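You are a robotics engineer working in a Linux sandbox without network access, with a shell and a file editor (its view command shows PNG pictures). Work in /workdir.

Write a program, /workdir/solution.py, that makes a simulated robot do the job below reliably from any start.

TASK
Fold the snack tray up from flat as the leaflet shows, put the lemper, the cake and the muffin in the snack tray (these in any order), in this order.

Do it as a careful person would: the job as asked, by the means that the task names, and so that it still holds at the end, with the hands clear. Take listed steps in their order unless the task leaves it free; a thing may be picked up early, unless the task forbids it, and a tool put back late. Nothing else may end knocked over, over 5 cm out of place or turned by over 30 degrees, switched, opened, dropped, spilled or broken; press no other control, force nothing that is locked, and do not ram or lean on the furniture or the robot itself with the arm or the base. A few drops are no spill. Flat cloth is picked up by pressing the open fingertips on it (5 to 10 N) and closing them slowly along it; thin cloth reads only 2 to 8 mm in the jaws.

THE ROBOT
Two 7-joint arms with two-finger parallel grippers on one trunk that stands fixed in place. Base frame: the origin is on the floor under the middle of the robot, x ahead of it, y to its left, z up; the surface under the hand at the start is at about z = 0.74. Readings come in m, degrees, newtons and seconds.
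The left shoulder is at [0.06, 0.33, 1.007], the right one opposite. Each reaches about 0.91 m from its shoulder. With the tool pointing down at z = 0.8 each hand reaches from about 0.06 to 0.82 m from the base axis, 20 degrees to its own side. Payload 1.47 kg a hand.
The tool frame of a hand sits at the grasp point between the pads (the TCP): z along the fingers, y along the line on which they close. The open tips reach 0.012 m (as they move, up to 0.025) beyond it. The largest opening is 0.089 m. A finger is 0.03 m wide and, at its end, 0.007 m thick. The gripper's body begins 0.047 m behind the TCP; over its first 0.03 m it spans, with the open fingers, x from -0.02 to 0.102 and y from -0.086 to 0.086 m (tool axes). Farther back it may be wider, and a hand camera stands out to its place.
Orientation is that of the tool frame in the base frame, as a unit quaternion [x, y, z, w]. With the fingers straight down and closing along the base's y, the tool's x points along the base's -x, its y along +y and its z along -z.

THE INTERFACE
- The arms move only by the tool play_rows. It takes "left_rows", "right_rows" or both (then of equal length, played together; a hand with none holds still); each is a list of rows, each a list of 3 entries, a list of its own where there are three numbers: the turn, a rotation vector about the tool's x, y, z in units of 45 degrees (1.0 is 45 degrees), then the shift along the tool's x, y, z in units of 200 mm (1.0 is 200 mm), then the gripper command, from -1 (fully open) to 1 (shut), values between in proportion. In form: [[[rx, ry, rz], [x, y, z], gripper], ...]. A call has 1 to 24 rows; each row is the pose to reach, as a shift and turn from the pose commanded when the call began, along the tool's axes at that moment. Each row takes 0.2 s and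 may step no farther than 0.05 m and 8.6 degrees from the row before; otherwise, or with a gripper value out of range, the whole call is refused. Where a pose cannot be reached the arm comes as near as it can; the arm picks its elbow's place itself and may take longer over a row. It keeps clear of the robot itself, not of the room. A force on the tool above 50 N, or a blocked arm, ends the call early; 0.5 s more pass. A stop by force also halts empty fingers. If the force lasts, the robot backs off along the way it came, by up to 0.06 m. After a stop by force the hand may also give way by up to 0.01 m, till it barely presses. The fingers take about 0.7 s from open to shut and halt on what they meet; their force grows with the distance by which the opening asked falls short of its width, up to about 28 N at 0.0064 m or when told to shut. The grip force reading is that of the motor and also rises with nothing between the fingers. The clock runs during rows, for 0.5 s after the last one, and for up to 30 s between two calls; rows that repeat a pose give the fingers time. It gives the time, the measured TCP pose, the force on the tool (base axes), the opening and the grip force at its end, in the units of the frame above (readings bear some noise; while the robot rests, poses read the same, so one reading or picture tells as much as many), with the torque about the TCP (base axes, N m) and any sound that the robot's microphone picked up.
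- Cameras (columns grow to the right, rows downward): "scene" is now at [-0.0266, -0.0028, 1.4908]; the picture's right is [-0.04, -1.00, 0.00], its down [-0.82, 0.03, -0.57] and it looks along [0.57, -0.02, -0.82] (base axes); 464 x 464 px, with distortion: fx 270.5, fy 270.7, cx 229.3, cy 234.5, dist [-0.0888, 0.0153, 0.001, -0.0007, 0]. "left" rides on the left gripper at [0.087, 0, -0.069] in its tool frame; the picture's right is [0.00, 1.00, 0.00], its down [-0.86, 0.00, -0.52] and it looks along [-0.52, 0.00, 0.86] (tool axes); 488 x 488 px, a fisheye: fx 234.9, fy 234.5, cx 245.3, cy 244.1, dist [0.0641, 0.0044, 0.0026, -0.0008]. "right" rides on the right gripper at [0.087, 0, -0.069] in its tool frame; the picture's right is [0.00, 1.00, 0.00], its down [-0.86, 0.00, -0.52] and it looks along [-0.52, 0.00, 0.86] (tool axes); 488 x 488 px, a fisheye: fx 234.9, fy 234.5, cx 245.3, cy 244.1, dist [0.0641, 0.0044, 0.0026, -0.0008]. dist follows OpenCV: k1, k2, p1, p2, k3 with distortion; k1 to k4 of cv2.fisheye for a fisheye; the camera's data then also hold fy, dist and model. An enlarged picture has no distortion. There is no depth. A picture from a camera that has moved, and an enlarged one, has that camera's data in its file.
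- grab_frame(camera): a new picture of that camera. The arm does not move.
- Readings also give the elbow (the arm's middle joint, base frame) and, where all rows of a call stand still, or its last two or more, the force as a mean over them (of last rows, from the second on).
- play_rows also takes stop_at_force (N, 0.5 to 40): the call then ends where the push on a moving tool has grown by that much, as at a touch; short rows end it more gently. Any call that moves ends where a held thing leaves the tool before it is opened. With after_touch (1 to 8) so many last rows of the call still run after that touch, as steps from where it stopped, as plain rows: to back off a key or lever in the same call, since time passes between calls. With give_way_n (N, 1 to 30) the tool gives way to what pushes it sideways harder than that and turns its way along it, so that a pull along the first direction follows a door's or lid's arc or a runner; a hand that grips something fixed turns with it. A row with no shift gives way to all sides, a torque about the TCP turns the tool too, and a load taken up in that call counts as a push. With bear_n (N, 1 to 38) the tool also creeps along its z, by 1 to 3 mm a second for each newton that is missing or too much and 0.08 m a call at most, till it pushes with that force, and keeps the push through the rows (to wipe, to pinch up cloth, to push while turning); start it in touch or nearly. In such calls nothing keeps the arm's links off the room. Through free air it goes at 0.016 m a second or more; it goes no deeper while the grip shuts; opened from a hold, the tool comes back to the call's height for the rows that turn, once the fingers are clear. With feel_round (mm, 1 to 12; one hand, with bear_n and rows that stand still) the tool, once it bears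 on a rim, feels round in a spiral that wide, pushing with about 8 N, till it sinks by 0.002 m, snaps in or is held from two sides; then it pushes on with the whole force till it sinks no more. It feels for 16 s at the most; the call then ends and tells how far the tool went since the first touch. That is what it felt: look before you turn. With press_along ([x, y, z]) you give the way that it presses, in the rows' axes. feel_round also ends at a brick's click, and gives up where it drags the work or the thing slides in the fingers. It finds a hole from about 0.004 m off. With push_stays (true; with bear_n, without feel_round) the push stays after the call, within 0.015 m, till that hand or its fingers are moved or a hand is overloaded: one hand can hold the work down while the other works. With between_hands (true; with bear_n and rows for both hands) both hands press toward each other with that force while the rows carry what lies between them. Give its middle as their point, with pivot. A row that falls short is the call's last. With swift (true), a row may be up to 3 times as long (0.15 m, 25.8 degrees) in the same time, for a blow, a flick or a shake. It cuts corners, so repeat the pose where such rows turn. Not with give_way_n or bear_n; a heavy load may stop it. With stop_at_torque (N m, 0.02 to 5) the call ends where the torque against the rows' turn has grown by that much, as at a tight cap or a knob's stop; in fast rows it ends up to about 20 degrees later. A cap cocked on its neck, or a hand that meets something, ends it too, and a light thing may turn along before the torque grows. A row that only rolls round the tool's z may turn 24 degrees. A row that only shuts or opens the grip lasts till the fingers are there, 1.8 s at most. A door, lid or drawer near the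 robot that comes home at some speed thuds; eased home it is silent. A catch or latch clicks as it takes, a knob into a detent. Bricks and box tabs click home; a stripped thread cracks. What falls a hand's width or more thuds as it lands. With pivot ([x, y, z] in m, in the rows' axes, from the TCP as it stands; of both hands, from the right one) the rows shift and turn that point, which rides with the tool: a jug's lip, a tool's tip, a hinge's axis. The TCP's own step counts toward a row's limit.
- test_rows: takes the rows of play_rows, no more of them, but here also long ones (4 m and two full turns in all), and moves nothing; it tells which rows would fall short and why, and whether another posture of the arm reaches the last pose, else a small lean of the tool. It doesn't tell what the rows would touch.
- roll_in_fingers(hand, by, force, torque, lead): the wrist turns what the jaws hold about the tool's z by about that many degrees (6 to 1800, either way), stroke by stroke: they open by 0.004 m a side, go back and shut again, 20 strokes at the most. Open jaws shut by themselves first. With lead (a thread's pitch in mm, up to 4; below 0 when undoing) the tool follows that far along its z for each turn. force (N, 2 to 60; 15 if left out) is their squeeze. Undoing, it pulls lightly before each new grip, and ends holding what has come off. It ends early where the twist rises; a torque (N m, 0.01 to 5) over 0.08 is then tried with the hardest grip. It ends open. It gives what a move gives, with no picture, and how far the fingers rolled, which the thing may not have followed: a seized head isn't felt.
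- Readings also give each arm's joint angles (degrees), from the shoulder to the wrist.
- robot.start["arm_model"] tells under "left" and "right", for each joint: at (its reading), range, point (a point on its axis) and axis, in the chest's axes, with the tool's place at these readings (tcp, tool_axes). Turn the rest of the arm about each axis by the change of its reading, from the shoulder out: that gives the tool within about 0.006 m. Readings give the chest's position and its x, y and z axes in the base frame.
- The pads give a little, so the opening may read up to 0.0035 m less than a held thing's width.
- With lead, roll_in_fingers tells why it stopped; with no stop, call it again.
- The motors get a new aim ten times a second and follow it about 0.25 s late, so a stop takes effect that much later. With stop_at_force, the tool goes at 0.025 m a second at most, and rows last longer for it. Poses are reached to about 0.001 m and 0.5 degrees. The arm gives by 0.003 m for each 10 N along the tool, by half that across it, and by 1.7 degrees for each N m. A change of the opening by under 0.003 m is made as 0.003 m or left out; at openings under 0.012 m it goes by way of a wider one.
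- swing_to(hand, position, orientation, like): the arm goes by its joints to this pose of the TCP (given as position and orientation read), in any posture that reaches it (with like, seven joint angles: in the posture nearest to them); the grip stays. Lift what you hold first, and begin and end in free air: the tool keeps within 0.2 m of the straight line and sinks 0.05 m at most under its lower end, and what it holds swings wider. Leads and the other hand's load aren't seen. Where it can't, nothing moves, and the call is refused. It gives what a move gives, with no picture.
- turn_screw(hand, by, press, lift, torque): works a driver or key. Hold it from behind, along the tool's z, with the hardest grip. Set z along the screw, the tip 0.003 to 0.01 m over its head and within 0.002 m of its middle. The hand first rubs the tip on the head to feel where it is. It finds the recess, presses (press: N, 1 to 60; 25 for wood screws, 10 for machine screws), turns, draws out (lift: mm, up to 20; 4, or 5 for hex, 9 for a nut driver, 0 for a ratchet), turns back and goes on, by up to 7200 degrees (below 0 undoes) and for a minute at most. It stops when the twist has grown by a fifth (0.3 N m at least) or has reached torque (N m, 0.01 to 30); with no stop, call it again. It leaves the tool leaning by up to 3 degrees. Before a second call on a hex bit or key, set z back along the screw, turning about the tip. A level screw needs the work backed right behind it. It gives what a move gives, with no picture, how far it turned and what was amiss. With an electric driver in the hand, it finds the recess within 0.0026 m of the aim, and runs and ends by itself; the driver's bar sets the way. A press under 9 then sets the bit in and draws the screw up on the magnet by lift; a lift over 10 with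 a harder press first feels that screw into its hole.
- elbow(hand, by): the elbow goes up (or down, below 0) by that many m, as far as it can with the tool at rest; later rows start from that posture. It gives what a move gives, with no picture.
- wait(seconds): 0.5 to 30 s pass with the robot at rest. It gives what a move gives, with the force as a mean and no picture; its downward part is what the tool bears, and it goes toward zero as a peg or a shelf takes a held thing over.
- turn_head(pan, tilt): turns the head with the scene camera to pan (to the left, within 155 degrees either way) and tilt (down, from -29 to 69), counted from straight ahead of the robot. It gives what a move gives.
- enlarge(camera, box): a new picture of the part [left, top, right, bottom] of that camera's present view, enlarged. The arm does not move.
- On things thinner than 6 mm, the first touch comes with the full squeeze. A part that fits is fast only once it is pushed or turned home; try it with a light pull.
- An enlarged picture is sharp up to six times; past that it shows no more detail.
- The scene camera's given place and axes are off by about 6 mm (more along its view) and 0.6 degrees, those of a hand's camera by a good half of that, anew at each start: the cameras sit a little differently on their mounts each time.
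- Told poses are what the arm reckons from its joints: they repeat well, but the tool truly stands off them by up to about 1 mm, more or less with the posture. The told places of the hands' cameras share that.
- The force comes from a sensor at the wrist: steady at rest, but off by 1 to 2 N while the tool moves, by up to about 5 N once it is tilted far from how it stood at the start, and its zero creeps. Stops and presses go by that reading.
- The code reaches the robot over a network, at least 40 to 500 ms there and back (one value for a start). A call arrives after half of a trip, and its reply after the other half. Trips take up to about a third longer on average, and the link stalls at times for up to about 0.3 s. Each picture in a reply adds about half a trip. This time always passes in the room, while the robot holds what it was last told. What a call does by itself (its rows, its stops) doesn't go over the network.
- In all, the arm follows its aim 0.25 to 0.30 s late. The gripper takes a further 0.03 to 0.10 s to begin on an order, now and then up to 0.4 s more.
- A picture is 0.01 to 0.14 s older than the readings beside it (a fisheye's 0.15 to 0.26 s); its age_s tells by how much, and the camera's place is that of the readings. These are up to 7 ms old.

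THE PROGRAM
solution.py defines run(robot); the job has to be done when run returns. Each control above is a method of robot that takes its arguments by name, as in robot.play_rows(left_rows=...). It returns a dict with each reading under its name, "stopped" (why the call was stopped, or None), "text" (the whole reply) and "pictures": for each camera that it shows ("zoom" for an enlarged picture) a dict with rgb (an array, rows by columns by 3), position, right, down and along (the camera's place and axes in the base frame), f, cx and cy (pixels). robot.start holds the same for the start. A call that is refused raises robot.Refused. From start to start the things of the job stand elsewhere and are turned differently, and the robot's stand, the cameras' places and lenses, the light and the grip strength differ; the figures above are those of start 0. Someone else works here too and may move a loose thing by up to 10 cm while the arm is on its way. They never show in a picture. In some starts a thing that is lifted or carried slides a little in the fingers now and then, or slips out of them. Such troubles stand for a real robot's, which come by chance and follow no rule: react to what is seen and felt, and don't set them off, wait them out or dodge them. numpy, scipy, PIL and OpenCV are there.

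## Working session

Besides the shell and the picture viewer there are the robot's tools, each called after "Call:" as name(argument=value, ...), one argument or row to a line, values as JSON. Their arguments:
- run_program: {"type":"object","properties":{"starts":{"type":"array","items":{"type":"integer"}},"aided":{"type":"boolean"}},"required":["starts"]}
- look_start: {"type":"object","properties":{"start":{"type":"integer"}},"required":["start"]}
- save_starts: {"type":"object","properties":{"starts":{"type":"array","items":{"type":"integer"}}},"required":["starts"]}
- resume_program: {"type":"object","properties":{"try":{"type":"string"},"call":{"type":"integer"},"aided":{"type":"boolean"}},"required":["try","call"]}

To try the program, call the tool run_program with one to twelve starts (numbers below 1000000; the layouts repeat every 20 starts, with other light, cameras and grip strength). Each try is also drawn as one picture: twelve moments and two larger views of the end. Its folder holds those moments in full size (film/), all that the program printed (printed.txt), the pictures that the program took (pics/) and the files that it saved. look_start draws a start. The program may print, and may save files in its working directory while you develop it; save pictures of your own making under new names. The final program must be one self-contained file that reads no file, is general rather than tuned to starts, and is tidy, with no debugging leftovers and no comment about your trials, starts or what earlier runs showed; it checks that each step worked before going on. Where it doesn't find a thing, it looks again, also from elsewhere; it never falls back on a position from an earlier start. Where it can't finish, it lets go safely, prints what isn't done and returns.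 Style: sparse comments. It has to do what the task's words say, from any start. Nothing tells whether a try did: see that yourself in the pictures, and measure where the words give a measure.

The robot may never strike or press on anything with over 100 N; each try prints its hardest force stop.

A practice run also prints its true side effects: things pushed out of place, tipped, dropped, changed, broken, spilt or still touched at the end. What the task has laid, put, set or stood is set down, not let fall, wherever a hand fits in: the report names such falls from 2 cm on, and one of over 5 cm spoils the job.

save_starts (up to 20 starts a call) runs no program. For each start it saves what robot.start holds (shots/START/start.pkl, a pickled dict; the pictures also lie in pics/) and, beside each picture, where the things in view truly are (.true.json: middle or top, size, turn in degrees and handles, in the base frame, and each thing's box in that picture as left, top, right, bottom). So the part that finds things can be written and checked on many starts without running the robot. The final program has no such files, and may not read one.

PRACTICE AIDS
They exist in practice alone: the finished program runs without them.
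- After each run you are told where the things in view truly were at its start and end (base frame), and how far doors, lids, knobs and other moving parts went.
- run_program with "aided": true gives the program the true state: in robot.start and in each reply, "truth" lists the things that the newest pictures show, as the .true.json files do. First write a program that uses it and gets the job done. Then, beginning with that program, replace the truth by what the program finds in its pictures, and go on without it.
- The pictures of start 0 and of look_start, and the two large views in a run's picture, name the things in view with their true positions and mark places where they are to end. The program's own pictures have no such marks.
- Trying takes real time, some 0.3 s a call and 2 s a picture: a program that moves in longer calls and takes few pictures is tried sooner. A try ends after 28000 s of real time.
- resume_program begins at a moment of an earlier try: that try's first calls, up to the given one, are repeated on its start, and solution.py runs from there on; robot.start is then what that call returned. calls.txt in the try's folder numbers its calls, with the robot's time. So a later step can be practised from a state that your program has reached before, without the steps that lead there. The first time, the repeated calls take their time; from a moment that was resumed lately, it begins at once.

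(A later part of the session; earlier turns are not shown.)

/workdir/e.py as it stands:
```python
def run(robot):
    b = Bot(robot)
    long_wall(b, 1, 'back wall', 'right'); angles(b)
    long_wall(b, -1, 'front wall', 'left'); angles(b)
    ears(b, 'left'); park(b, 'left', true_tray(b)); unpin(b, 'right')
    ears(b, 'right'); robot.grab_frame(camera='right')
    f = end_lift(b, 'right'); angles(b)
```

```bash
cd /workdir; ls; wc -l lib.py e.py; cat lib.py
```

```text
e.py
lib.py
mont.py
pics
runs
shots
solution.py
start0
t.py
tools.py
v
  318 lib.py
    7 e.py
  325 total
import time
import numpy as np
from scipy.spatial.transform import Rotation as Rot

UP = np.array([0.0, 0.0, 1.0])
def unit(v):
    v = np.asarray(v, float); return v / np.linalg.norm(v)
def frame(z, x):
    z = unit(z); x = np.asarray(x, float); x = unit(x - z * (x @ z))
    return np.column_stack([x, np.cross(z, x), z])
def rot(axis, deg):
    return Rot.from_rotvec(unit(axis) * np.radians(deg)).as_matrix()
def hdir(deg):
    a = np.radians(deg); return np.array([np.cos(a), np.sin(a), 0.0])
def gcmd(w):
    return float(np.clip(1 - 2 * w / 0.089, -1, 1))

class Bot:
    def __init__(s, robot):
        s.r = robot; s.last = robot.start; s.p = {}; s.R = {}; s.g = {}; s.T = {}
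        for h in ('left', 'right'):
            s.sync(h); w = s.last[h + '_gripper_width']
            s.g[h] = 1.0 if w < 0.003 else (-1.0 if w > 0.087 else gcmd(w))
        s.note(robot.start)
    def note(s, rep):
        if 'left_position' in rep: s.last = rep
        tr = rep.get('truth')
        if tr:
            for t in (tr['things'] if isinstance(tr, dict) else tr): s.T[t['name']] = t
            s.seen = [t['name'] for t in (tr['things'] if isinstance(tr, dict) else tr)]
        return rep
    def pose(s, h):
        return np.array(s.last[h + '_position']), Rot.from_quat(s.last[h + '_orientation']).as_matrix()
    def sync(s, h):
        s.p[h], s.R[h] = s.pose(h)
    def rows(s, h, poses):
        p0, R0 = s.p[h], s.R[h]
        return [[(Rot.from_matrix(R0.T @ R).as_rotvec(degrees=True) / 45).tolist(), (R0.T @ (p - p0) / 0.2).tolist(), float(g)] for p, R, g in poses]
    def play(s, plan, **kw):
        n = max(len(v) for v in plan.values())
        plan = {h: v + [v[-1]] * (n - len(v)) for h, v in plan.items()}
        for i in range(0, n, 24):
            part = {h: v[i:i + 24] for h, v in plan.items()}
            rep = s.note(s.r.play_rows(**{h + '_rows': s.rows(h, v) for h, v in part.items()}, **kw))
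            for h, v in part.items():
                s.p[h], s.R[h], s.g[h] = v[-1]
                if rep['stopped'] or kw.get('bear_n') or kw.get('give_way_n'): s.sync(h)
            if rep['stopped']: break
        return rep
    def path(s, h, way, step=0.04, turn=7.5):
        out = []; p0, R0, g0 = s.p[h], s.R[h], s.g[h]
        for w in way:
            p, R, g = (list(w) + [None, None])[:3]
            p = p0 if p is None else np.asarray(p, float); R = R0 if R is None else R; g = g0 if g is None else g
            rv = Rot.from_matrix(R0.T @ R).as_rotvec()
            n = max(1, int(np.ceil(max(np.linalg.norm(p - p0) / step, np.degrees(np.linalg.norm(rv)) / turn) - 1e-6)))
            out += [(p0 + (p - p0) * k / n, R0 @ Rot.from_rotvec(rv * k / n).as_matrix(), g) for k in range(1, n + 1)]
            p0, R0, g0 = p, R, g
        return out
    def go(s, h, *way, step=0.04, turn=7.5, **kw):
        return s.play({h: s.path(h, way, step, turn)}, **kw)
    def show(s, tag, *hands):
        r = s.last
        for h in hands or ('left', 'right'):
            p, R = s.pose(h)
            print(f"{tag} t={r['time_s']} {h[0]} p={np.round(p,4)} err={np.round((p-s.p[h])*1000,1)} aerr={np.degrees(Rot.from_matrix(R.T@s.R[h]).magnitude()):.1f} F={r[h+'_force']} w={r[h+'_gripper_width']} stop={r['stopped']}")
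    def zoom(s, cam, p, half, pic=None):
        pic = pic or s.r.grab_frame(camera=cam)['pictures'][cam]
        c = project(pic, np.asarray(p)[None])[0]
        d = np.linalg.norm(np.asarray(p) - pic['position']); k = half / d * pic['f']
        n = pic['rgb'].shape[0]
        c = np.clip(c, k, n - k)
        return s.note(s.r.enlarge(camera=cam, box=[int(c[0] - k), int(c[1] - k), int(c[0] + k), int(c[1] + k)]))

def project(pic, P):
    d = np.asarray(P, float) - pic['position']
    x, y, z = d @ pic['right'], d @ pic['down'], d @ pic['along']
    model = pic.get('model')
    if model == 'fisheye':
        r = np.hypot(x, y) + 1e-12; t = np.arctan2(r, z); k = pic['dist']
        m = t * (1 + k[0] * t**2 + k[1] * t**4 + k[2] * t**6 + k[3] * t**8) / r
        a, b = x * m, y * m
    else:
        a, b = x / z, y / z
        if model:
            k1, k2, p1, p2, k3 = pic['dist']; r2 = a * a + b * b
            m = 1 + k1 * r2 + k2 * r2**2 + k3 * r2**3
            a, b = a * m + 2 * p1 * a * b + p2 * (r2 + 2 * a * a), b * m + p1 * (r2 + 2 * b * b) + 2 * p2 * a * b
    return np.stack([pic['cx'] + pic['f'] * a, pic['cy'] + pic.get('fy', pic['f']) * b], -1)

def tipz(w):
    return -0.0301 + np.sqrt(0.055**2 - (0.491 * w - 0.0083)**2)

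class Tray:
    def __init__(s, c, yaw):
        s.c = np.array([c[0], c[1], 0.74]); s.u = hdir(yaw); s.v = hdir(yaw + 90)
    def __call__(s, u, v, z):
        return s.c + s.u * u + s.v * v + UP * z
    def d(s, u, v, z=0):
        return s.u * u + s.v * v + UP * z

def true_tray(b):
    T = b.T['snack tray']; yaw = T['yaw']
    P = [(t['pivot'], t['axis']) for n, t in b.T.items() if 'pivot' in t and n.endswith(('front wall', 'back wall'))]
    if P:
        a = np.array(P[0][1]); y2 = np.degrees(np.arctan2(a[1], a[0])); yaw += ((y2 - yaw + 90) % 180 - 90) * 0.6
    if np.sin(np.radians(yaw)) < 0: yaw += 180
    return Tray(T['centre'], yaw)

def angles(b, tag=''):
    T = b.T['snack tray']
    g = getattr(b, 'mingap', 9); b.mingap = 9
    print(tag, f"t={b.last['time_s']} gap={g*1000:.0f}", T['centre'], T['yaw'], T['tilt'], ' '.join(''.join(w[0] for w in n.split()[2:]) + f"={t['now']:.0f}" for n, t in sorted(b.T.items()) if 'now' in t and n in b.seen))

def tipped(p, R, L=0.0242):
    return (np.asarray(p) - R[:, 2] * L, R)

class Kin:
    def __init__(s, start, h):
        m = start['arm_model'][h]; c = np.array(start['chest position']); A = np.array(start['chest axes']).T
        s.at = np.array(m['at']); s.lim = np.array(m['range'])
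        s.pt = np.array(m['point']) @ A.T + c; s.ax = np.array([unit(A @ a) for a in m['axis']])
        s.tcp = A @ m['tcp'] + c; s.R0 = Rot.from_matrix(A @ np.array(m['tool_axes']).T).as_matrix()
    def fk(s, q):
        Rs = Rot.from_rotvec(s.ax * np.radians(np.asarray(q) - s.at)[:, None]).as_matrix()
        R, t = np.eye(3), np.zeros(3); P, A = [], []
        for Ri, pt, ax in zip(Rs, s.pt, s.ax):
            P.append(R @ pt + t); A.append(R @ ax)
            t = R @ (pt - Ri @ pt) + t; R = R @ Ri
        return R @ s.tcp + t, R @ s.R0, np.array(P), np.array(A)
    def ik(s, p, R, q, pull=0.3, n=60):
        q = np.array(q, float)
        for i in range(n):
            pp, RR, P, A = s.fk(q)
            e = np.r_[p - pp, 0.3 * Rot.from_matrix(R @ RR.T).as_rotvec()]
            J = np.vstack([np.cross(A, pp - P).T, 0.3 * A.T])
            Ji = J.T @ np.linalg.inv(J @ J.T + 1e-4 * np.eye(6))
            want = np.zeros(7); want[2] = -np.radians(q[2]); want[4] = -0.3 * np.radians(q[4])
            dq = Ji @ e + (np.eye(7) - Ji @ J) @ want * (pull if i < n - 10 else 0)
            dq *= min(1, 0.3 / (np.abs(dq).max() + 1e-9))
            q += np.degrees(dq)
            q[:6] = np.clip(q[:6], s.lim[:6, 0], s.lim[:6, 1]); q[6] = (q[6] + 180) % 360 - 180
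        return q, np.linalg.norm(e)
    def posture(s, p, R):
        sh = s.pt[0]; q = np.array([0, 10, 0, 120, 0, 60, 0.0])
        pp = s.fk(q)[0]
        q[0] = s.ax[0][2] * np.degrees(np.arctan2(*(p - sh)[1::-1]) - np.arctan2(*(pp - sh)[1::-1]))
        return s.ik(p, R, q)

def travel(b, h, p, R, g=None, lift=None):
    K = Kin(b.r.start, h); q0 = np.array(b.last[h + '_joint angles']); q1, e = K.posture(np.asarray(p), R)
    if e > 0.002: print('travel: unreachable', h, np.round(p, 3), round(e, 3))
    p0 = b.p[h]; n = int(max(np.abs(q1 - q0).max() / 6, np.linalg.norm(p - p0) / 0.04)) + 1
    way = []
    if lift is not None and p0[2] < lift: p0 = np.r_[p0[:2], lift]; way.append((p0, None))
    p1 = np.r_[p[:2], max(p[2], lift or 0)]
    for k in range(1, n):
        way.append((p0 + (p1 - p0) * k / n, K.fk(q0 + (q1 - q0) * k / n)[1], g))
    way += [(p1, R, g)] + ([(p, R, g)] if p1[2] > p[2] else [])
    rep = b.go(h, *way, turn=8.4, step=0.048)
    dq = np.abs(np.array(rep[h + '_joint angles']) - q1).max()
    if dq > 25: print('posture', h, rep[h + '_joint angles'], np.round(q1))
    return rep

def hold(b, h, tip, R, force=15, g=1.0, L=0.0242, lift=0.87):
    travel(b, h, *tipped(tip + UP * 0.012, R, L), g, lift)
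    b.go(h, tipped(tip - UP * 0.006, R, L), step=0.003, stop_at_force=3)
    b.play({h: [(b.p[h], b.R[h], g)] * 6}, bear_n=force, press_along=(R.T @ -UP).tolist(), push_stays=True)

def lean(R, toward, deg):
    return rot(np.cross(UP, toward), deg) @ R

np.set_printoptions(suppress=True, precision=4, linewidth=200)
class Flap:
    """Poses of the outer pad's tip corner in the plane of a fold: a outward from the hinge, z above it."""
    def __init__(s, b, h, hinge, o, cam, w):
        s.b, s.h, s.H, s.o, s.w = b, h, hinge, o, w
        s.F = frame(-UP, cam); s.s = np.sign(s.F[:, 1] @ o)
    def off(s, w, side=1):
        return np.array([0, side * s.s * w / 2, tipz(w)])
    def at(s, a, z, ln, w=None, side=1):
        w = s.w if w is None else w; R = lean(s.F, s.o, ln)
        return (s.H + s.o * a + UP * z - R @ s.off(w, side), R, gcmd(w))
    def arc(s, r, th, ln, w=None):
        return s.at(r * np.cos(np.radians(th)), r * np.sin(np.radians(th)), ln, w)
    def now(s, side=1):
        p, R = s.b.pose(s.h); d = p + R @ s.off(s.b.last[s.h + '_gripper_width'], side) - s.H
        return np.array([d @ s.o, d[2]])
    def force(s):
        f = np.array(s.b.last[s.h + '_force']); return np.array([f @ s.o, f[2]])
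    def st(s, tag, *names):
        b = s.b; T = b.T['snack tray']; oh = 'left' if s.h == 'right' else 'right'
        print(tag, f"tip={np.round(s.now()*1000,1)} F={np.round(s.force(),1)} w={b.last[s.h+'_gripper_width']}", [b.T['snack tray ' + n]['now'] for n in names], T['centre'], T['yaw'], T['tilt'], 'H', b.last[oh + '_force'], b.last['stopped'] or '')

def bear(b, h, rows, N, along):
    return b.play({h: rows}, bear_n=N, press_along=(b.R[h].T @ along).tolist(), push_stays=True)
def preload(b, h, N, want):
    """Shift a bearing hand till the work pushes it sideways with `want`."""
    for _ in range(2):
        d = (np.array(b.last[h + '_force']) - want) * [1, 1, 0] / 1500
        if np.linalg.norm(d) < 0.001: break
        bear(b, h, b.path(h, [(b.p[h] + d,)], step=0.004) + [(b.p[h] + d, b.R[h], b.g[h])] * 2, N, -UP)
def rise(b, h, z):
    b.go(h, (b.p[h] + UP * 0.015,), step=0.005); b.sync(h); b.go(h, (np.r_[b.p[h][:2], max(z, b.p[h][2])],))

def hand_boxes(w):
    t = tipz(w) * 1000; y = w * 500; B = []
    for s in (1, -1):
        for y0, y1, z0, z1 in ((y, y + 7, t - 40, t), (y, y + 18, t - 52, t - 38), (y + 5, y + 35, t - 68, t - 52), (0, max(55, y + 42), t - 115, t - 62)):
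            B.append((-15, 15, min(s * y0, s * y1), max(s * y0, s * y1), z0, z1))
    B += [(-20, 35, -51, 51, -77, -47), (-35, 35, -51, 51, -170, -77), (-62, -35, -25, 25, -140, -95), (35, 102, -25, 25, -100, -50), (-45, 45, -45, 45, -290, -170)]
    B = np.array(B) / 1000; return B[:, 0::2], B[:, 1::2]
def hand_points(w):
    lo, hi = hand_boxes(w); g = np.array([(a, b, c) for a in (0, .5, 1) for b in (0, .25, .5, .75, 1) for c in (0, .25, .5, .75, 1)])
    return (lo[:, None] + (hi - lo)[:, None] * g).reshape(-1, 3)
def hand_gap(A, B):
    out = 9
    for (p, R, g), (q, S, k) in ((A, B), (B, A)):
        P = (hand_points((1 - g) * 0.0445) @ R.T + p - q) @ S; lo, hi = hand_boxes((1 - k) * 0.0445)
        d = np.maximum(lo[:, None] - P, P - hi[:, None])
        out = min(out, (np.linalg.norm(np.maximum(d, 0), axis=2) + np.minimum(d.max(2), 0)).min())
    return out
_play = Bot.play
def checked_play(s, plan, **kw):
    n = max(len(v) for v in plan.values())
    get = lambda h, i: plan[h][min(i, len(plan[h]) - 1)] if h in plan else (s.p[h], s.R[h], s.g[h])
    gap = min(hand_gap(get('left', i), get('right', i)) for i in range(n))
    s.mingap = min(getattr(s, 'mingap', 9), gap)
    rep = _play(s, plan, **kw)
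    if rep['stopped'] and not kw.get('stop_at_force'): print('   STOPPED', rep['stopped'])
    if 'short' in rep['text'] or 'not reach' in rep['text']: print('   TEXT', rep['text'][:300])
    return rep
Bot.play = checked_play
def other(h): return 'left' if h == 'right' else 'right'
def side(h): return 1 if h == 'left' else -1
def park(b, h, T):
    if b.p[h][2] < 0.84: rise(b, h, 0.85)
    d = (b.p[h] - T.c) @ T.u * side(h)
    if d < 0.15: b.go(h, (b.p[h] + T.u * side(h) * (0.15 - d),))

def dev_bot(robot, s):
    import pickle
    if 'arm_model' not in robot.start:
        st = pickle.load(open(f'/workdir/shots/{s}/start.pkl', 'rb'))
        for k in ('arm_model', 'chest position', 'chest axes'): robot.start.setdefault(k, st[k])
    return Bot(robot)

def pin(b, h, tip, R, N, want=None):
    hold(b, h, tip, R, N, lift=0.86); b.shift = np.zeros(3); b.pinN = N
    for _ in range(2 if want is not None else 0):
        d = (np.array(b.last[h + '_force']) - want) * [1, 1, 0] / 1500
        if np.linalg.norm(d) < 0.001: break
        bear(b, h, b.path(h, [(b.p[h] + d,)], step=0.004) + [(b.p[h] + d, b.R[h], b.g[h])] * 2, N, -UP); b.shift += d
def unpin(b, h):
    if np.linalg.norm(b.shift) > 0.001: bear(b, h, b.path(h, [(b.p[h] - b.shift,)], step=0.004), b.pinN, -UP)
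    rise(b, h, 0.86)
def carry(f, N, steps, name, ln=7, dl=0):
    b, h, o = f.b, f.h, f.o
    for d in steps:
        r = f.now(); L = np.hypot(*r); aa = np.degrees(np.arctan2(r[1], r[0])) + d * np.arange(1, 6) / 5; am = np.radians(aa[2])
        bear(b, h, [f.arc(L, a, ln + dl * (j + 1) / 5) for j, a in enumerate(aa)], N, -(o * np.cos(am) + UP * np.sin(am))); ln += dl
        if name: f.st('carry', *name)
    return ln
def long_wall(b, s, name, h, N=16):
    T = true_tray(b); o = T.v * s; k = other(h); m = T.u * side(h)
    park(b, h, T)
    pin(b, k, T(0, -0.015 * s, 0.003) - m * 0.005, lean(frame(-UP, -o), -m, 22), 30, -o * 6)
    T = true_tray(b)
    f = Flap(b, h, T(0.0, s * 0.0565, 0.0015) + m * 0.015, o, m, 0.035)
    travel(b, h, *f.at(0.054, 0.006, 7), lift=0.85)
    b.go(h, f.at(0.054, -0.006, 7), step=0.002, stop_at_force=3)
    z0 = f.now()[1]
    bear(b, h, [f.at(0.054, z0, 7)] * 8, N, -o)
    carry(f, N, (4, 5, 5, 6), None)
    ln = carry(f, N, (8, 10, 12), None, 7, 2); f.st('carried', name)
    r = f.now()
    b.go(h, f.at(r[0] + 0.016, r[1] + 0.008, ln), f.at(0.06, 0.03, ln), step=0.004); b.sync(h); f.st('rel', name)
    f.H = f.H + m * 0.05
    b.go(h, f.at(0.058, 0.03, 20), f.at(0.056, 0.008, 20), step=0.01)
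    print('gap', b.mingap); b.mingap = 9
    b.go(h, *[f.arc(0.044, a, 20) for a in (12, 20, 30, 40, 50)], *[f.arc(0.040, a, 20) for a in range(60, 121, 10)], f.arc(0.041, 130, 16), f.arc(0.042, 140, 12), f.arc(0.042, 147, 8), step=0.007); st2(f, 'over', [name])
    for N in (14, 20, 26, 26):
        r = f.now(); fo = f.force()[0]
        bear(b, h, b.path(h, [(b.p[h] + o * (fo - 3) / 1200 - o * 0.002,)]) * 5, N, -UP); st2(f, f'bear {N}', [name])
        if f.now()[1] < 0.005: break
    b.go(h, *[f.arc(0.038, a, 10) for a in np.linspace(150, 80, 8)], f.at(0.015, 0.037, 15), f.at(0.02, 0.08, 15)); st2(f, 'released', [name])
    park(b, h, T); unpin(b, k)
def ears(b, h):
    T = true_tray(b); k = other(h); m = T.u * side(h)
    park(b, h, T)
    pin(b, k, T(0, 0, 0.003) - m * 0.045, lean(frame(-UP, -m), -m, 22), 28, m * 3)
    T = true_tray(b); R = frame(-UP, m)
    for s in (1, -1):
        name = ('right' if h == 'left' else 'left') + (' back' if s > 0 else ' front') + ' ear'
        at = lambda a, c, z=12: tipped(T(0, s * (56.5 - c) / 1000, z / 1000) + m * (94.5 + a) / 1000, R) + (1.0,)
        travel(b, h, *at(22, -62), lift=0.85)
        way = [(30, -42), (42, -20), (48, -5), (48, 10), (35, 24), (16, 31), (2, 36), (-7, 34), (-15, 27)]
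        b.go(h, *[at(*w) for w in way], step=0.008); print(name, b.T['snack tray ' + name]['now'], b.last[h + '_force'])
        b.go(h, at(2, 36), at(16, 31), at(36, 30), at(36, 30, 70), step=0.015); angles(b)

def end_names(h):
    n = 'right' if h == 'left' else 'left'
    return [n + x for x in (' outer wall', ' wall top', ' inner wall', ' back ear', ' front ear')]
def end_lift(b, h):
    T = true_tray(b); m = T.u * side(h); names = end_names(h)
    f = Flap(b, h, T(0, 0, 0.0015) + m * 0.150, m, -T.v, 0.03)
    travel(b, h, *f.at(0.057, 0.006, 8), lift=0.84)
    b.go(h, f.at(0.057, -0.006, 8), step=0.002, stop_at_force=3)
    bear(b, h, [f.at(0.057, f.now()[1], 8)] * 8, 8, -m); f.st('press', *names)
    ln = carry(f, 8, (5, 6, 8, 12, 12, 10), None, 8); st2(f, 'carried', names)
    r = f.now()
    b.go(h, f.at(r[0] + 0.016, r[1] + 0.008, ln), f.at(0.062, 0.03, ln), step=0.005); b.sync(h); f.st('rel', *names)
    f.H = T(0, 0, 0.0015) + m * 0.0985
    b.go(h, f.at(0.110, 0.02, 15), f.at(0.108, 0.005, 15), step=0.01); f.st('hook', *names)
    return f

def st2(f, tag, names, side=1):
    b = f.b; print(tag, f"tip={np.round(f.now(side)*1000,1)} F={np.round(f.force(),1)} w={b.last[f.h+'_gripper_width']}", [b.T['snack tray ' + n]['now'] for n in names], b.T['snack tray']['centre'][:2], b.last['stopped'] or '', *[l for l in b.last['text'].split('\n') if 'hear' in l or 'sound' in l or 'click' in l])
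```

```bash
cd /workdir; cat e.py; echo ------; diff lib.py runs/022_start18/solution.py | head -150; ls runs
```

```text
def run(robot):
    b = Bot(robot)
    long_wall(b, 1, 'back wall', 'right'); angles(b)
    long_wall(b, -1, 'front wall', 'left'); angles(b)
    ears(b, 'left'); park(b, 'left', true_tray(b)); unpin(b, 'right')
    ears(b, 'right'); robot.grab_frame(camera='right')
    f = end_lift(b, 'right'); angles(b)
------
280,286c280,286
<     print('gap', b.mingap); b.mingap = 9
<     b.go(h, *[f.arc(0.044, a, 20) for a in (12, 20, 30, 40, 50)], *[f.arc(0.040, a, 20) for a in range(60, 121, 10)], f.arc(0.041, 130, 16), f.arc(0.042, 140, 12), f.arc(0.042, 147, 8), step=0.007); st2(f, 'over', [name])
<     for N in (14, 20, 26, 26):
<         r = f.now(); fo = f.force()[0]
<         bear(b, h, b.path(h, [(b.p[h] + o * (fo - 3) / 1200 - o * 0.002,)]) * 5, N, -UP); st2(f, f'bear {N}', [name])
<         if f.now()[1] < 0.005: break
<     b.go(h, *[f.arc(0.038, a, 10) for a in np.linspace(150, 80, 8)], f.at(0.015, 0.037, 15), f.at(0.02, 0.08, 15)); st2(f, 'released', [name])
---
>     b.go(h, *[f.arc(0.044, a, 20) for a in (12, 20, 30, 40, 50)], *[f.arc(0.039, a, 20) for a in range(60, 161, 10)], step=0.007); f.st('over', name)
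>     a = 160
>     for _ in range(4):
>         r = f.now(); got = np.degrees(np.arctan2(r[1], r[0]) - 0.0015 / np.hypot(*r))
>         if got > 150 or a > 185: break
>         a += min(12, 2 * (152 - got)); b.go(h, f.arc(0.04, a, 20), step=0.003); f.st(f'over {a:.0f}', name)
>     b.go(h, *[f.arc(0.037, a, 20) for a in np.linspace(150, 80, 8)], f.at(0.015, 0.037, 20), f.at(0.02, 0.08, 20)); f.st('released', name)
296,297c296,297
<         travel(b, h, *at(22, -62), lift=0.85)
<         way = [(30, -42), (42, -20), (48, -5), (48, 10), (35, 24), (16, 31), (2, 36), (-7, 34), (-15, 27)]
---
>         travel(b, h, *at(28, -58), lift=0.85)
>         way = [(42, -20), (48, -5), (48, 10), (35, 24), (16, 31), (2, 36), (-7, 34), (-15, 27)]
310c310
<     ln = carry(f, 8, (5, 6, 8, 12, 12, 10), None, 8); st2(f, 'carried', names)
---
>     ln = carry(f, 8, (5, 6, 8, 12, 15, 15), names, 8)
314a315,319
>     for a0, a1 in ((8, 30), (30, 60), (60, 90)):
>         b.go(h, *[f.arc(0.088, a, 15) for a in np.linspace(a0, a1, 6)], step=0.01); f.st('up', *names)
>     f.H = f.H + UP * 0.048 - m * 0.0025
>     for a0, a1 in ((90, 120), (120, 150), (150, 175), (175, 195)):
>         b.go(h, *[f.arc(0.038, a, 15) for a in np.linspace(a0, a1, 5)]); f.st('over', *names)
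316,318c321,327
< 
< def st2(f, tag, names, side=1):
<     b = f.b; print(tag, f"tip={np.round(f.now(side)*1000,1)} F={np.round(f.force(),1)} w={b.last[f.h+'_gripper_width']}", [b.T['snack tray ' + n]['now'] for n in names], b.T['snack tray']['centre'][:2], b.last['stopped'] or '', *[l for l in b.last['text'].split('\n') if 'hear' in l or 'sound' in l or 'click' in l])
---
> def run(robot):
>     b = Bot(robot)
>     long_wall(b, 1, 'back wall', 'right'); angles(b)
>     long_wall(b, -1, 'front wall', 'left'); angles(b)
>     ears(b, 'left'); park(b, 'left', true_tray(b)); unpin(b, 'right')
>     ears(b, 'right'); robot.grab_frame(camera='right')
>     f = end_lift(b, 'right'); robot.grab_frame(camera='right'); angles(b)
002_start14
003_start14
004_start18
005_start18
006_start18
007_start18
008_start18
009_start18
010_start18
011_start18
012_start18
013_start18
014_start18
015_start18
016_start18
017_start18
018_start18
019_start18
020_start18
021_start18
022_start18
023_start18
024_start18
025_start18
026_start18
```

```bash
cd /workdir; ls v start0/pics runs/022_start18 runs/022_start18/pics | head -120; cat tools.py; cat mont.py
```

```text
runs/022_start18:
calls.txt
film
film.png
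pics
printed.txt
solution.py

runs/022_start18/pics:
000_left.json
000_left.png
000_right.json
000_right.png
000_scene.json
000_scene.png
112_right.json
112_right.png
133_right.json
133_right.png

start0/pics:
000_left.json
000_left.png
000_right.json
000_right.png
000_scene.json
000_scene.png

v:
a.png
all.png
b.png
scenes0.png
scenes1.png
exec(open('/workdir/lib.py').read())
import json, cv2, glob, pickle
from PIL import Image
np.set_printoptions(suppress=True, precision=4, linewidth=200)
def load(f):
    d=json.load(open(f.replace('.png','.json')))
    d={k:(np.array(v) if isinstance(v,list) else v) for k,v in d.items()}
    d['rgb']=np.array(Image.open(f).convert('RGB')); return d
def rect(pic,T,ur,vr,z,res):
    U,V=np.meshgrid(np.arange(ur[0],ur[1],res*np.sign(ur[1]-ur[0])),np.arange(vr[0],vr[1],res*np.sign(vr[1]-vr[0])))
    P=T.c+U[...,None]*T.u+V[...,None]*T.v+UP*z
    q=project(pic,P).astype(np.float32)
    return cv2.remap(pic['rgb'],q[...,0],q[...,1],cv2.INTER_CUBIC)
import sys
from PIL import Image
out,cols,size=sys.argv[1],int(sys.argv[2]),int(sys.argv[3])
fs=sys.argv[4:]
rows=(len(fs)+cols-1)//cols
W=Image.new('RGB',(size*cols,size*rows))
for k,f in enumerate(fs):
    im=Image.open(f).convert('RGB'); s=size/max(im.size)
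    W.paste(im.resize((int(im.size[0]*s),int(im.size[1]*s)),Image.LANCZOS),(size*(k%cols),size*(k//cols)))
W.save(out)
```

View /workdir/start0/pics/000_scene.png

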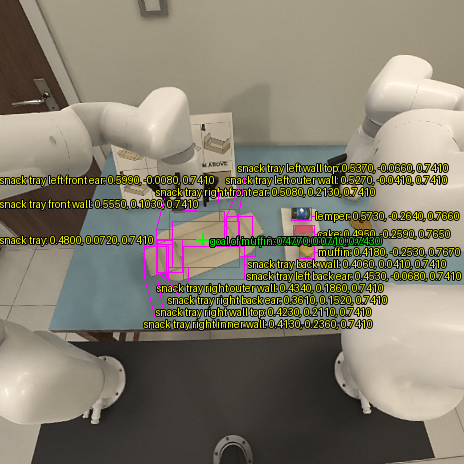

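```bash
cd /workdir; ls runs/002_start14/pics runs/024_start18/pics runs/025_start18/pics runs/023_start18/pics; cat runs/022_start18/printed.txt | tail -50; cat runs/024_start18/printed.txt | tail -40; python mont.py v/a.png 2 600 runs/022_start18/pics/112_right.png runs/022_start18/pics/133_right.png
```

```text
runs/002_start14/pics:
000_left.json
000_left.png
000_right.json
000_right.png
000_scene.json
000_scene.png
001_zoom.json
001_zoom.png
002_zoom.json
002_zoom.png
003_zoom.json
003_zoom.png
004_zoom.json
004_zoom.png
005_zoom.json
005_zoom.png
006_zoom.json
006_zoom.png
007_zoom.json
007_zoom.png

runs/023_start18/pics:
142_right.json
142_right.png
150_right.json
150_right.png

runs/024_start18/pics:
146_right.json
146_right.png
154_right.json
154_right.png

runs/025_start18/pics:
140_right.json
140_right.png
146_right.json
146_right.png
carried tip=[29.8 35.7] F=[13.5  7.9] w=0.0371 [49.1] [0.428, 0.115, 0.741] 94.0 0 H [6.4, 1.2, 30.4] 
rel tip=[50.8 28.1] F=[-0.4 -0.2] w=0.0343 [20.8] [0.428, 0.115, 0.741] 94.0 0 H [5.9, 1.1, 31.0] 
over tip=[-30.9  22.1] F=[13.7 16.4] w=0.0371 [144.9] [0.428, 0.115, 0.741] 94.0 0 H [6.4, 1.2, 30.6] 
over 172 tip=[-35.5  12.7] F=[10.2 12.8] w=0.0367 [159.7] [0.428, 0.115, 0.741] 94.0 0 H [6.5, 1.2, 30.3] 
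released tip=[20.7 80.2] F=[-0.3 -0.1] w=0.0353 [82.5] [0.428, 0.115, 0.741] 94.0 0 H [6.0, 1.2, 30.8] 
 t=60.3 gap=5 [0.428, 0.115, 0.741] 94.0 0 bw=82 fw=0 lbe=-35 lfe=0 liw=-0 low=0 lwt=-0 rbe=-35 rfe=0 row=0 rwt=-0
carried tip=[27.6 38.4] F=[13.5  9.6] w=0.0374 [52.8] [0.43, 0.118, 0.741] 94.0 0 H [-7.1, -1.5, 30.9] 
rel tip=[47.  19.5] F=[0.4 0.5] w=0.0347 [23.3] [0.43, 0.118, 0.741] 94.0 0 H [-6.9, -1.3, 30.5] 
over tip=[-25.6  21.8] F=[ 9.9 11.3] w=0.0371 [141.2] [0.43, 0.118, 0.741] 94.0 0 H [-6.9, -1.2, 30.6] 
over 172 tip=[-25.2  14.9] F=[12.7 11.9] w=0.0385 [148.1] [0.43, 0.118, 0.741] 94.0 0 H [-6.9, -1.2, 30.6] 
over 183 tip=[-24.    7.1] F=[15.1 11. ] w=0.0392 [154.6] [0.43, 0.118, 0.741] 94.0 0 H [-7.1, -1.3, 30.7] 
released tip=[19.3 79.7] F=[0.3 0.3] w=0.0353 [83.6] [0.43, 0.118, 0.741] 94.0 0 H [-6.6, -1.0, 30.0] 
 t=123.5 gap=3 [0.429, 0.117, 0.741] 94.0 0 bw=82 fw=84 lbe=-35 lfe=-31 low=0 lwt=-0 rbe=-35 rfe=-31 riw=-0 row=0 rwt=-0
right back ear 146.9 [0.7, 0.9, 0.4]
 t=151.2 gap=53 [0.431, 0.118, 0.741] 94.0 0 bw=80 fw=84 lbe=-35 lfe=-31 low=0 lwt=-0 rbe=74 rfe=-31 riw=-0 row=0 rwt=-0
right front ear 146.3 [-0.2, 0.8, 0.7]
 t=161.4 gap=53 [0.431, 0.118, 0.741] 94.0 0 bw=80 fw=80 lbe=-35 lfe=-31 low=0 lwt=-0 rbe=74 rfe=74 riw=-0 row=0 rwt=-0
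left back ear 148.6 [0.4, -0.8, -0.2]
 t=188.2 gap=51 [0.431, 0.118, 0.741] 94.0 0 bw=78 fw=80 lbe=75 lfe=-31 liw=-0 low=0 lwt=-0 rbe=74 rfe=74 row=0 rwt=-0
left front ear 143.2 [-0.6, -0.1, 0.0]
 t=198.3 gap=51 [0.431, 0.118, 0.741] 94.0 0 bw=78 fw=81 lbe=75 lfe=72 liw=-0 low=0 lwt=-0 rbe=74 rfe=74 row=0 rwt=-0
press tip=[48.7 -0.2] F=[7.9 2.5] w=0.0315 [0.0, -0.0, -0.0, 75.4, 72.3] [0.431, 0.118, 0.741] 94.0 0 H [-0.6, -2.2, 28.9] 
carry tip=[48.3  2.5] F=[ 7.2 -0.1] w=0.0311 [0.1, 1.4, 1.3, 75.4, 72.3] [0.431, 0.118, 0.741] 94.0 0 H [-0.8, -1.9, 29.0] 
carry tip=[46.7  7.8] F=[6.9 0. ] w=0.0311 [0.9, 3.7, 3.6, 75.4, 72.3] [0.431, 0.119, 0.741] 94.0 0 H [-1.3, -0.7, 29.1] 
carry tip=[45.5 14. ] F=[8. 1.] w=0.0315 [1.0, 7.3, 7.3, 75.4, 72.3] [0.431, 0.119, 0.741] 94.0 0 H [-1.3, -0.7, 29.2] 
carry tip=[41.3 23.6] F=[8.1 1.6] w=0.0315 [0.7, 13.7, 13.7, 75.4, 72.3] [0.431, 0.119, 0.741] 94.0 0 H [-1.1, -0.5, 29.3] 
carry tip=[33.7 33.6] F=[7.8 3.9] w=0.0315 [-0.0, 16.7, 27.5, 75.4, 72.3] [0.431, 0.119, 0.741] 94.0 0 H [-0.9, -0.6, 29.0] 
carry tip=[22.  42.3] F=[5.4 6.2] w=0.0311 [-0.0, 14.6, 48.3, 75.4, 72.3] [0.431, 0.119, 0.741] 94.0 0 H [0.1, -1.1, 26.5] 
rel tip=[58.5 26.9] F=[-0.3 -0.3] w=0.0301 [-0.0, 2.5, 19.9, 75.4, 72.3] [0.431, 0.119, 0.741] 94.0 0 H [-0.1, -1.0, 26.8] 
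hook tip=[108.3   4.6] F=[-0.2 -0.6] w=0.0301 [-0.0, 2.5, 19.9, 75.4, 72.3] [0.431, 0.119, 0.741] 94.0 0 H [-0.1, -1.4, 26.8] 
up tip=[77.2 44.4] F=[ 0.2 -1.2] w=0.0301 [12.9, 10.2, 32.7, 75.4, 72.3] [0.431, 0.119, 0.741] 94.0 0 H [0.1, -1.2, 26.3] 
up tip=[44.5 76.9] F=[ 1.  -0.4] w=0.0301 [38.6, 11.7, 36.1, 75.4, 73.2] [0.431, 0.119, 0.741] 94.0 0 H [0.2, -1.0, 26.3] 
up tip=[ 0.3 88.4] F=[0.6 0.4] w=0.0301 [66.3, 12.7, 38.7, 82.1, 82.1] [0.431, 0.119, 0.741] 94.0 0 H [-0.1, -1.2, 26.8] 
over tip=[-18.5  33.4] F=[0.2 1.3] w=0.0301 [76.2, 15.9, 47.2, 85.3, 85.3] [0.431, 0.119, 0.741] 94.0 0 H [0.0, -1.2, 26.9] 
over tip=[-32.8  19.7] F=[-0.1  2.1] w=0.0301 [81.9, 17.1, 64.6, 87.1, 87.1] [0.431, 0.119, 0.741] 94.0 0 H [0.1, -0.9, 26.8] 
over tip=[-37.7   4.1] F=[-0.2  1.4] w=0.0301 [85.4, 17.1, 86.2, 88.2, 88.1] [0.431, 0.119, 0.741] 94.0 0 H [0.2, -1.0, 26.4] 
over tip=[-36.   -8.6] F=[-0.4  2.6] w=0.0297 [86.8, 16.9, 106.1, 88.6, 88.6] [0.431, 0.119, 0.741] 94.0 0 H [0.1, -1.1, 26.5] 
 t=232.6 gap=39 [0.431, 0.119, 0.741] 94.0 0 bw=77 fw=77 lbe=89 lfe=89 liw=106 low=87 lwt=17 rbe=74 rfe=74 row=0 rwt=-0
up tip=[-2.2 88.4] F=[0.6 0.6] w=0.0301 [69.5, 12.4, 37.5, 83.2, 76.7] [0.431, 0.119] 
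rel tip=[74.8 36.4] F=[-0.5 -0.1] w=0.0399 [33.2, 4.6, 21.3, 75.4, 76.7] [0.431, 0.119] 
in tip=[52.3 35.7] F=[-0.5  0. ] w=0.0399 [33.2, 4.6, 21.3, 75.4, 76.7] [0.431, 0.119] 
arc tip=[31.5 55.4] F=[ 0.5 -0.1] w=0.0403 [56.5, 5.1, 21.3, 78.3, 76.3] [0.431, 0.119] 
arc tip=[ 0.5 64. ] F=[0.9 0.4] w=0.0403 [85.2, 6.2, 22.0, 88.1, 76.3] [0.431, 0.119] 
over tip=[-8.8 63. ] F=[2.1 1.1] w=0.0403 [92.1, 9.5, 25.6, 97.6, 76.2] [0.431, 0.119] 
over tip=[-17.5  59.6] F=[4.  4.7] w=0.0409 [97.2, 19.6, 36.3, 123.7, 75.1] [0.431, 0.119] 
over tip=[-26.   53.1] F=[2.4 7.3] w=0.0403 [102.3, 44.6, 35.2, 143.0, 71.9] [0.431, 0.119] 
over tip=[-26.4  45.6] F=[1.7 4.8] w=0.0413 [104.3, 51.8, 33.9, 144.3, 69.0] [0.431, 0.119] 
rel tip=[ 45.1 111.5] F=[-0.5 -0.4] w=0.0399 [55.4, 23.7, 21.5, 79.6, 67.8] [0.431, 0.119] 
roll tip=[24.7 66.6] F=[-0.2 -0.2] w=0.0399 [62.9, 23.8, 21.5, 79.6, 67.8] [0.431, 0.119] 
roll tip=[-0.  66.8] F=[0.4 0.3] w=0.0399 [81.7, 26.8, 22.2, 85.8, 67.8] [0.431, 0.119] 
roll tip=[-13.4  61.1] F=[0.6 1.2] w=0.0399 [90.5, 34.9, 29.3, 95.4, 67.9] [0.431, 0.119] 
roll tip=[-22.2  53.3] F=[0.4 4.3] w=0.0403 [96.2, 45.5, 38.8, 109.4, 69.2] [0.431, 0.119] 
roll tip=[-31.   47.5] F=[-3.1  7.8] w=0.042 [93.6, 44.2, 48.9, 103.8, 68.5] [0.431, 0.119] 
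roll tip=[-30.2  36.2] F=[-2.7  7.1] w=0.0437 [80.6, 48.3, 51.4, 85.3, 67.7] [0.431, 0.119] 
pinch tip=[-24.4  32.5] F=[ 2.3 10.9] w=0.0304 [91.6, 43.3, 39.7, 99.6, 68.1] [0.431, 0.119] 
pinch tip=[-24.3  32. ] F=[ 0.9 14.2] w=0.0304 [91.4, 46.0, 39.3, 99.9, 68.2] [0.431, 0.119] 
pinch tip=[-23.4  31.9] F=[-0.1 15. ] w=0.0304 [89.9, 48.8, 40.7, 97.8, 68.2] [0.431, 0.119] 
pinch tip=[-25.3  31.5] F=[ 3.2 17.1] w=0.0304 [93.0, 47.0, 41.1, 103.4, 68.7] [0.431, 0.119] 
   STOPPED stopped in row 3 (right hand): the held thing left the tool; the commanded pose is now the measured one
open tip=[-22.7  33.7] F=[0.5 3.4] w=0.0304 [91.5, 38.3, 32.4, 98.0, 68.5] [0.431, 0.119] stopped in row 3 (right hand): the held thing left the tool; the commanded pose is now the measured one
out tip=[-18.4  78.8] F=[ 0.4 -0.2] w=0.0304 [65.9, 25.2, 25.9, 79.6, 68.5] [0.431, 0.119] 
```

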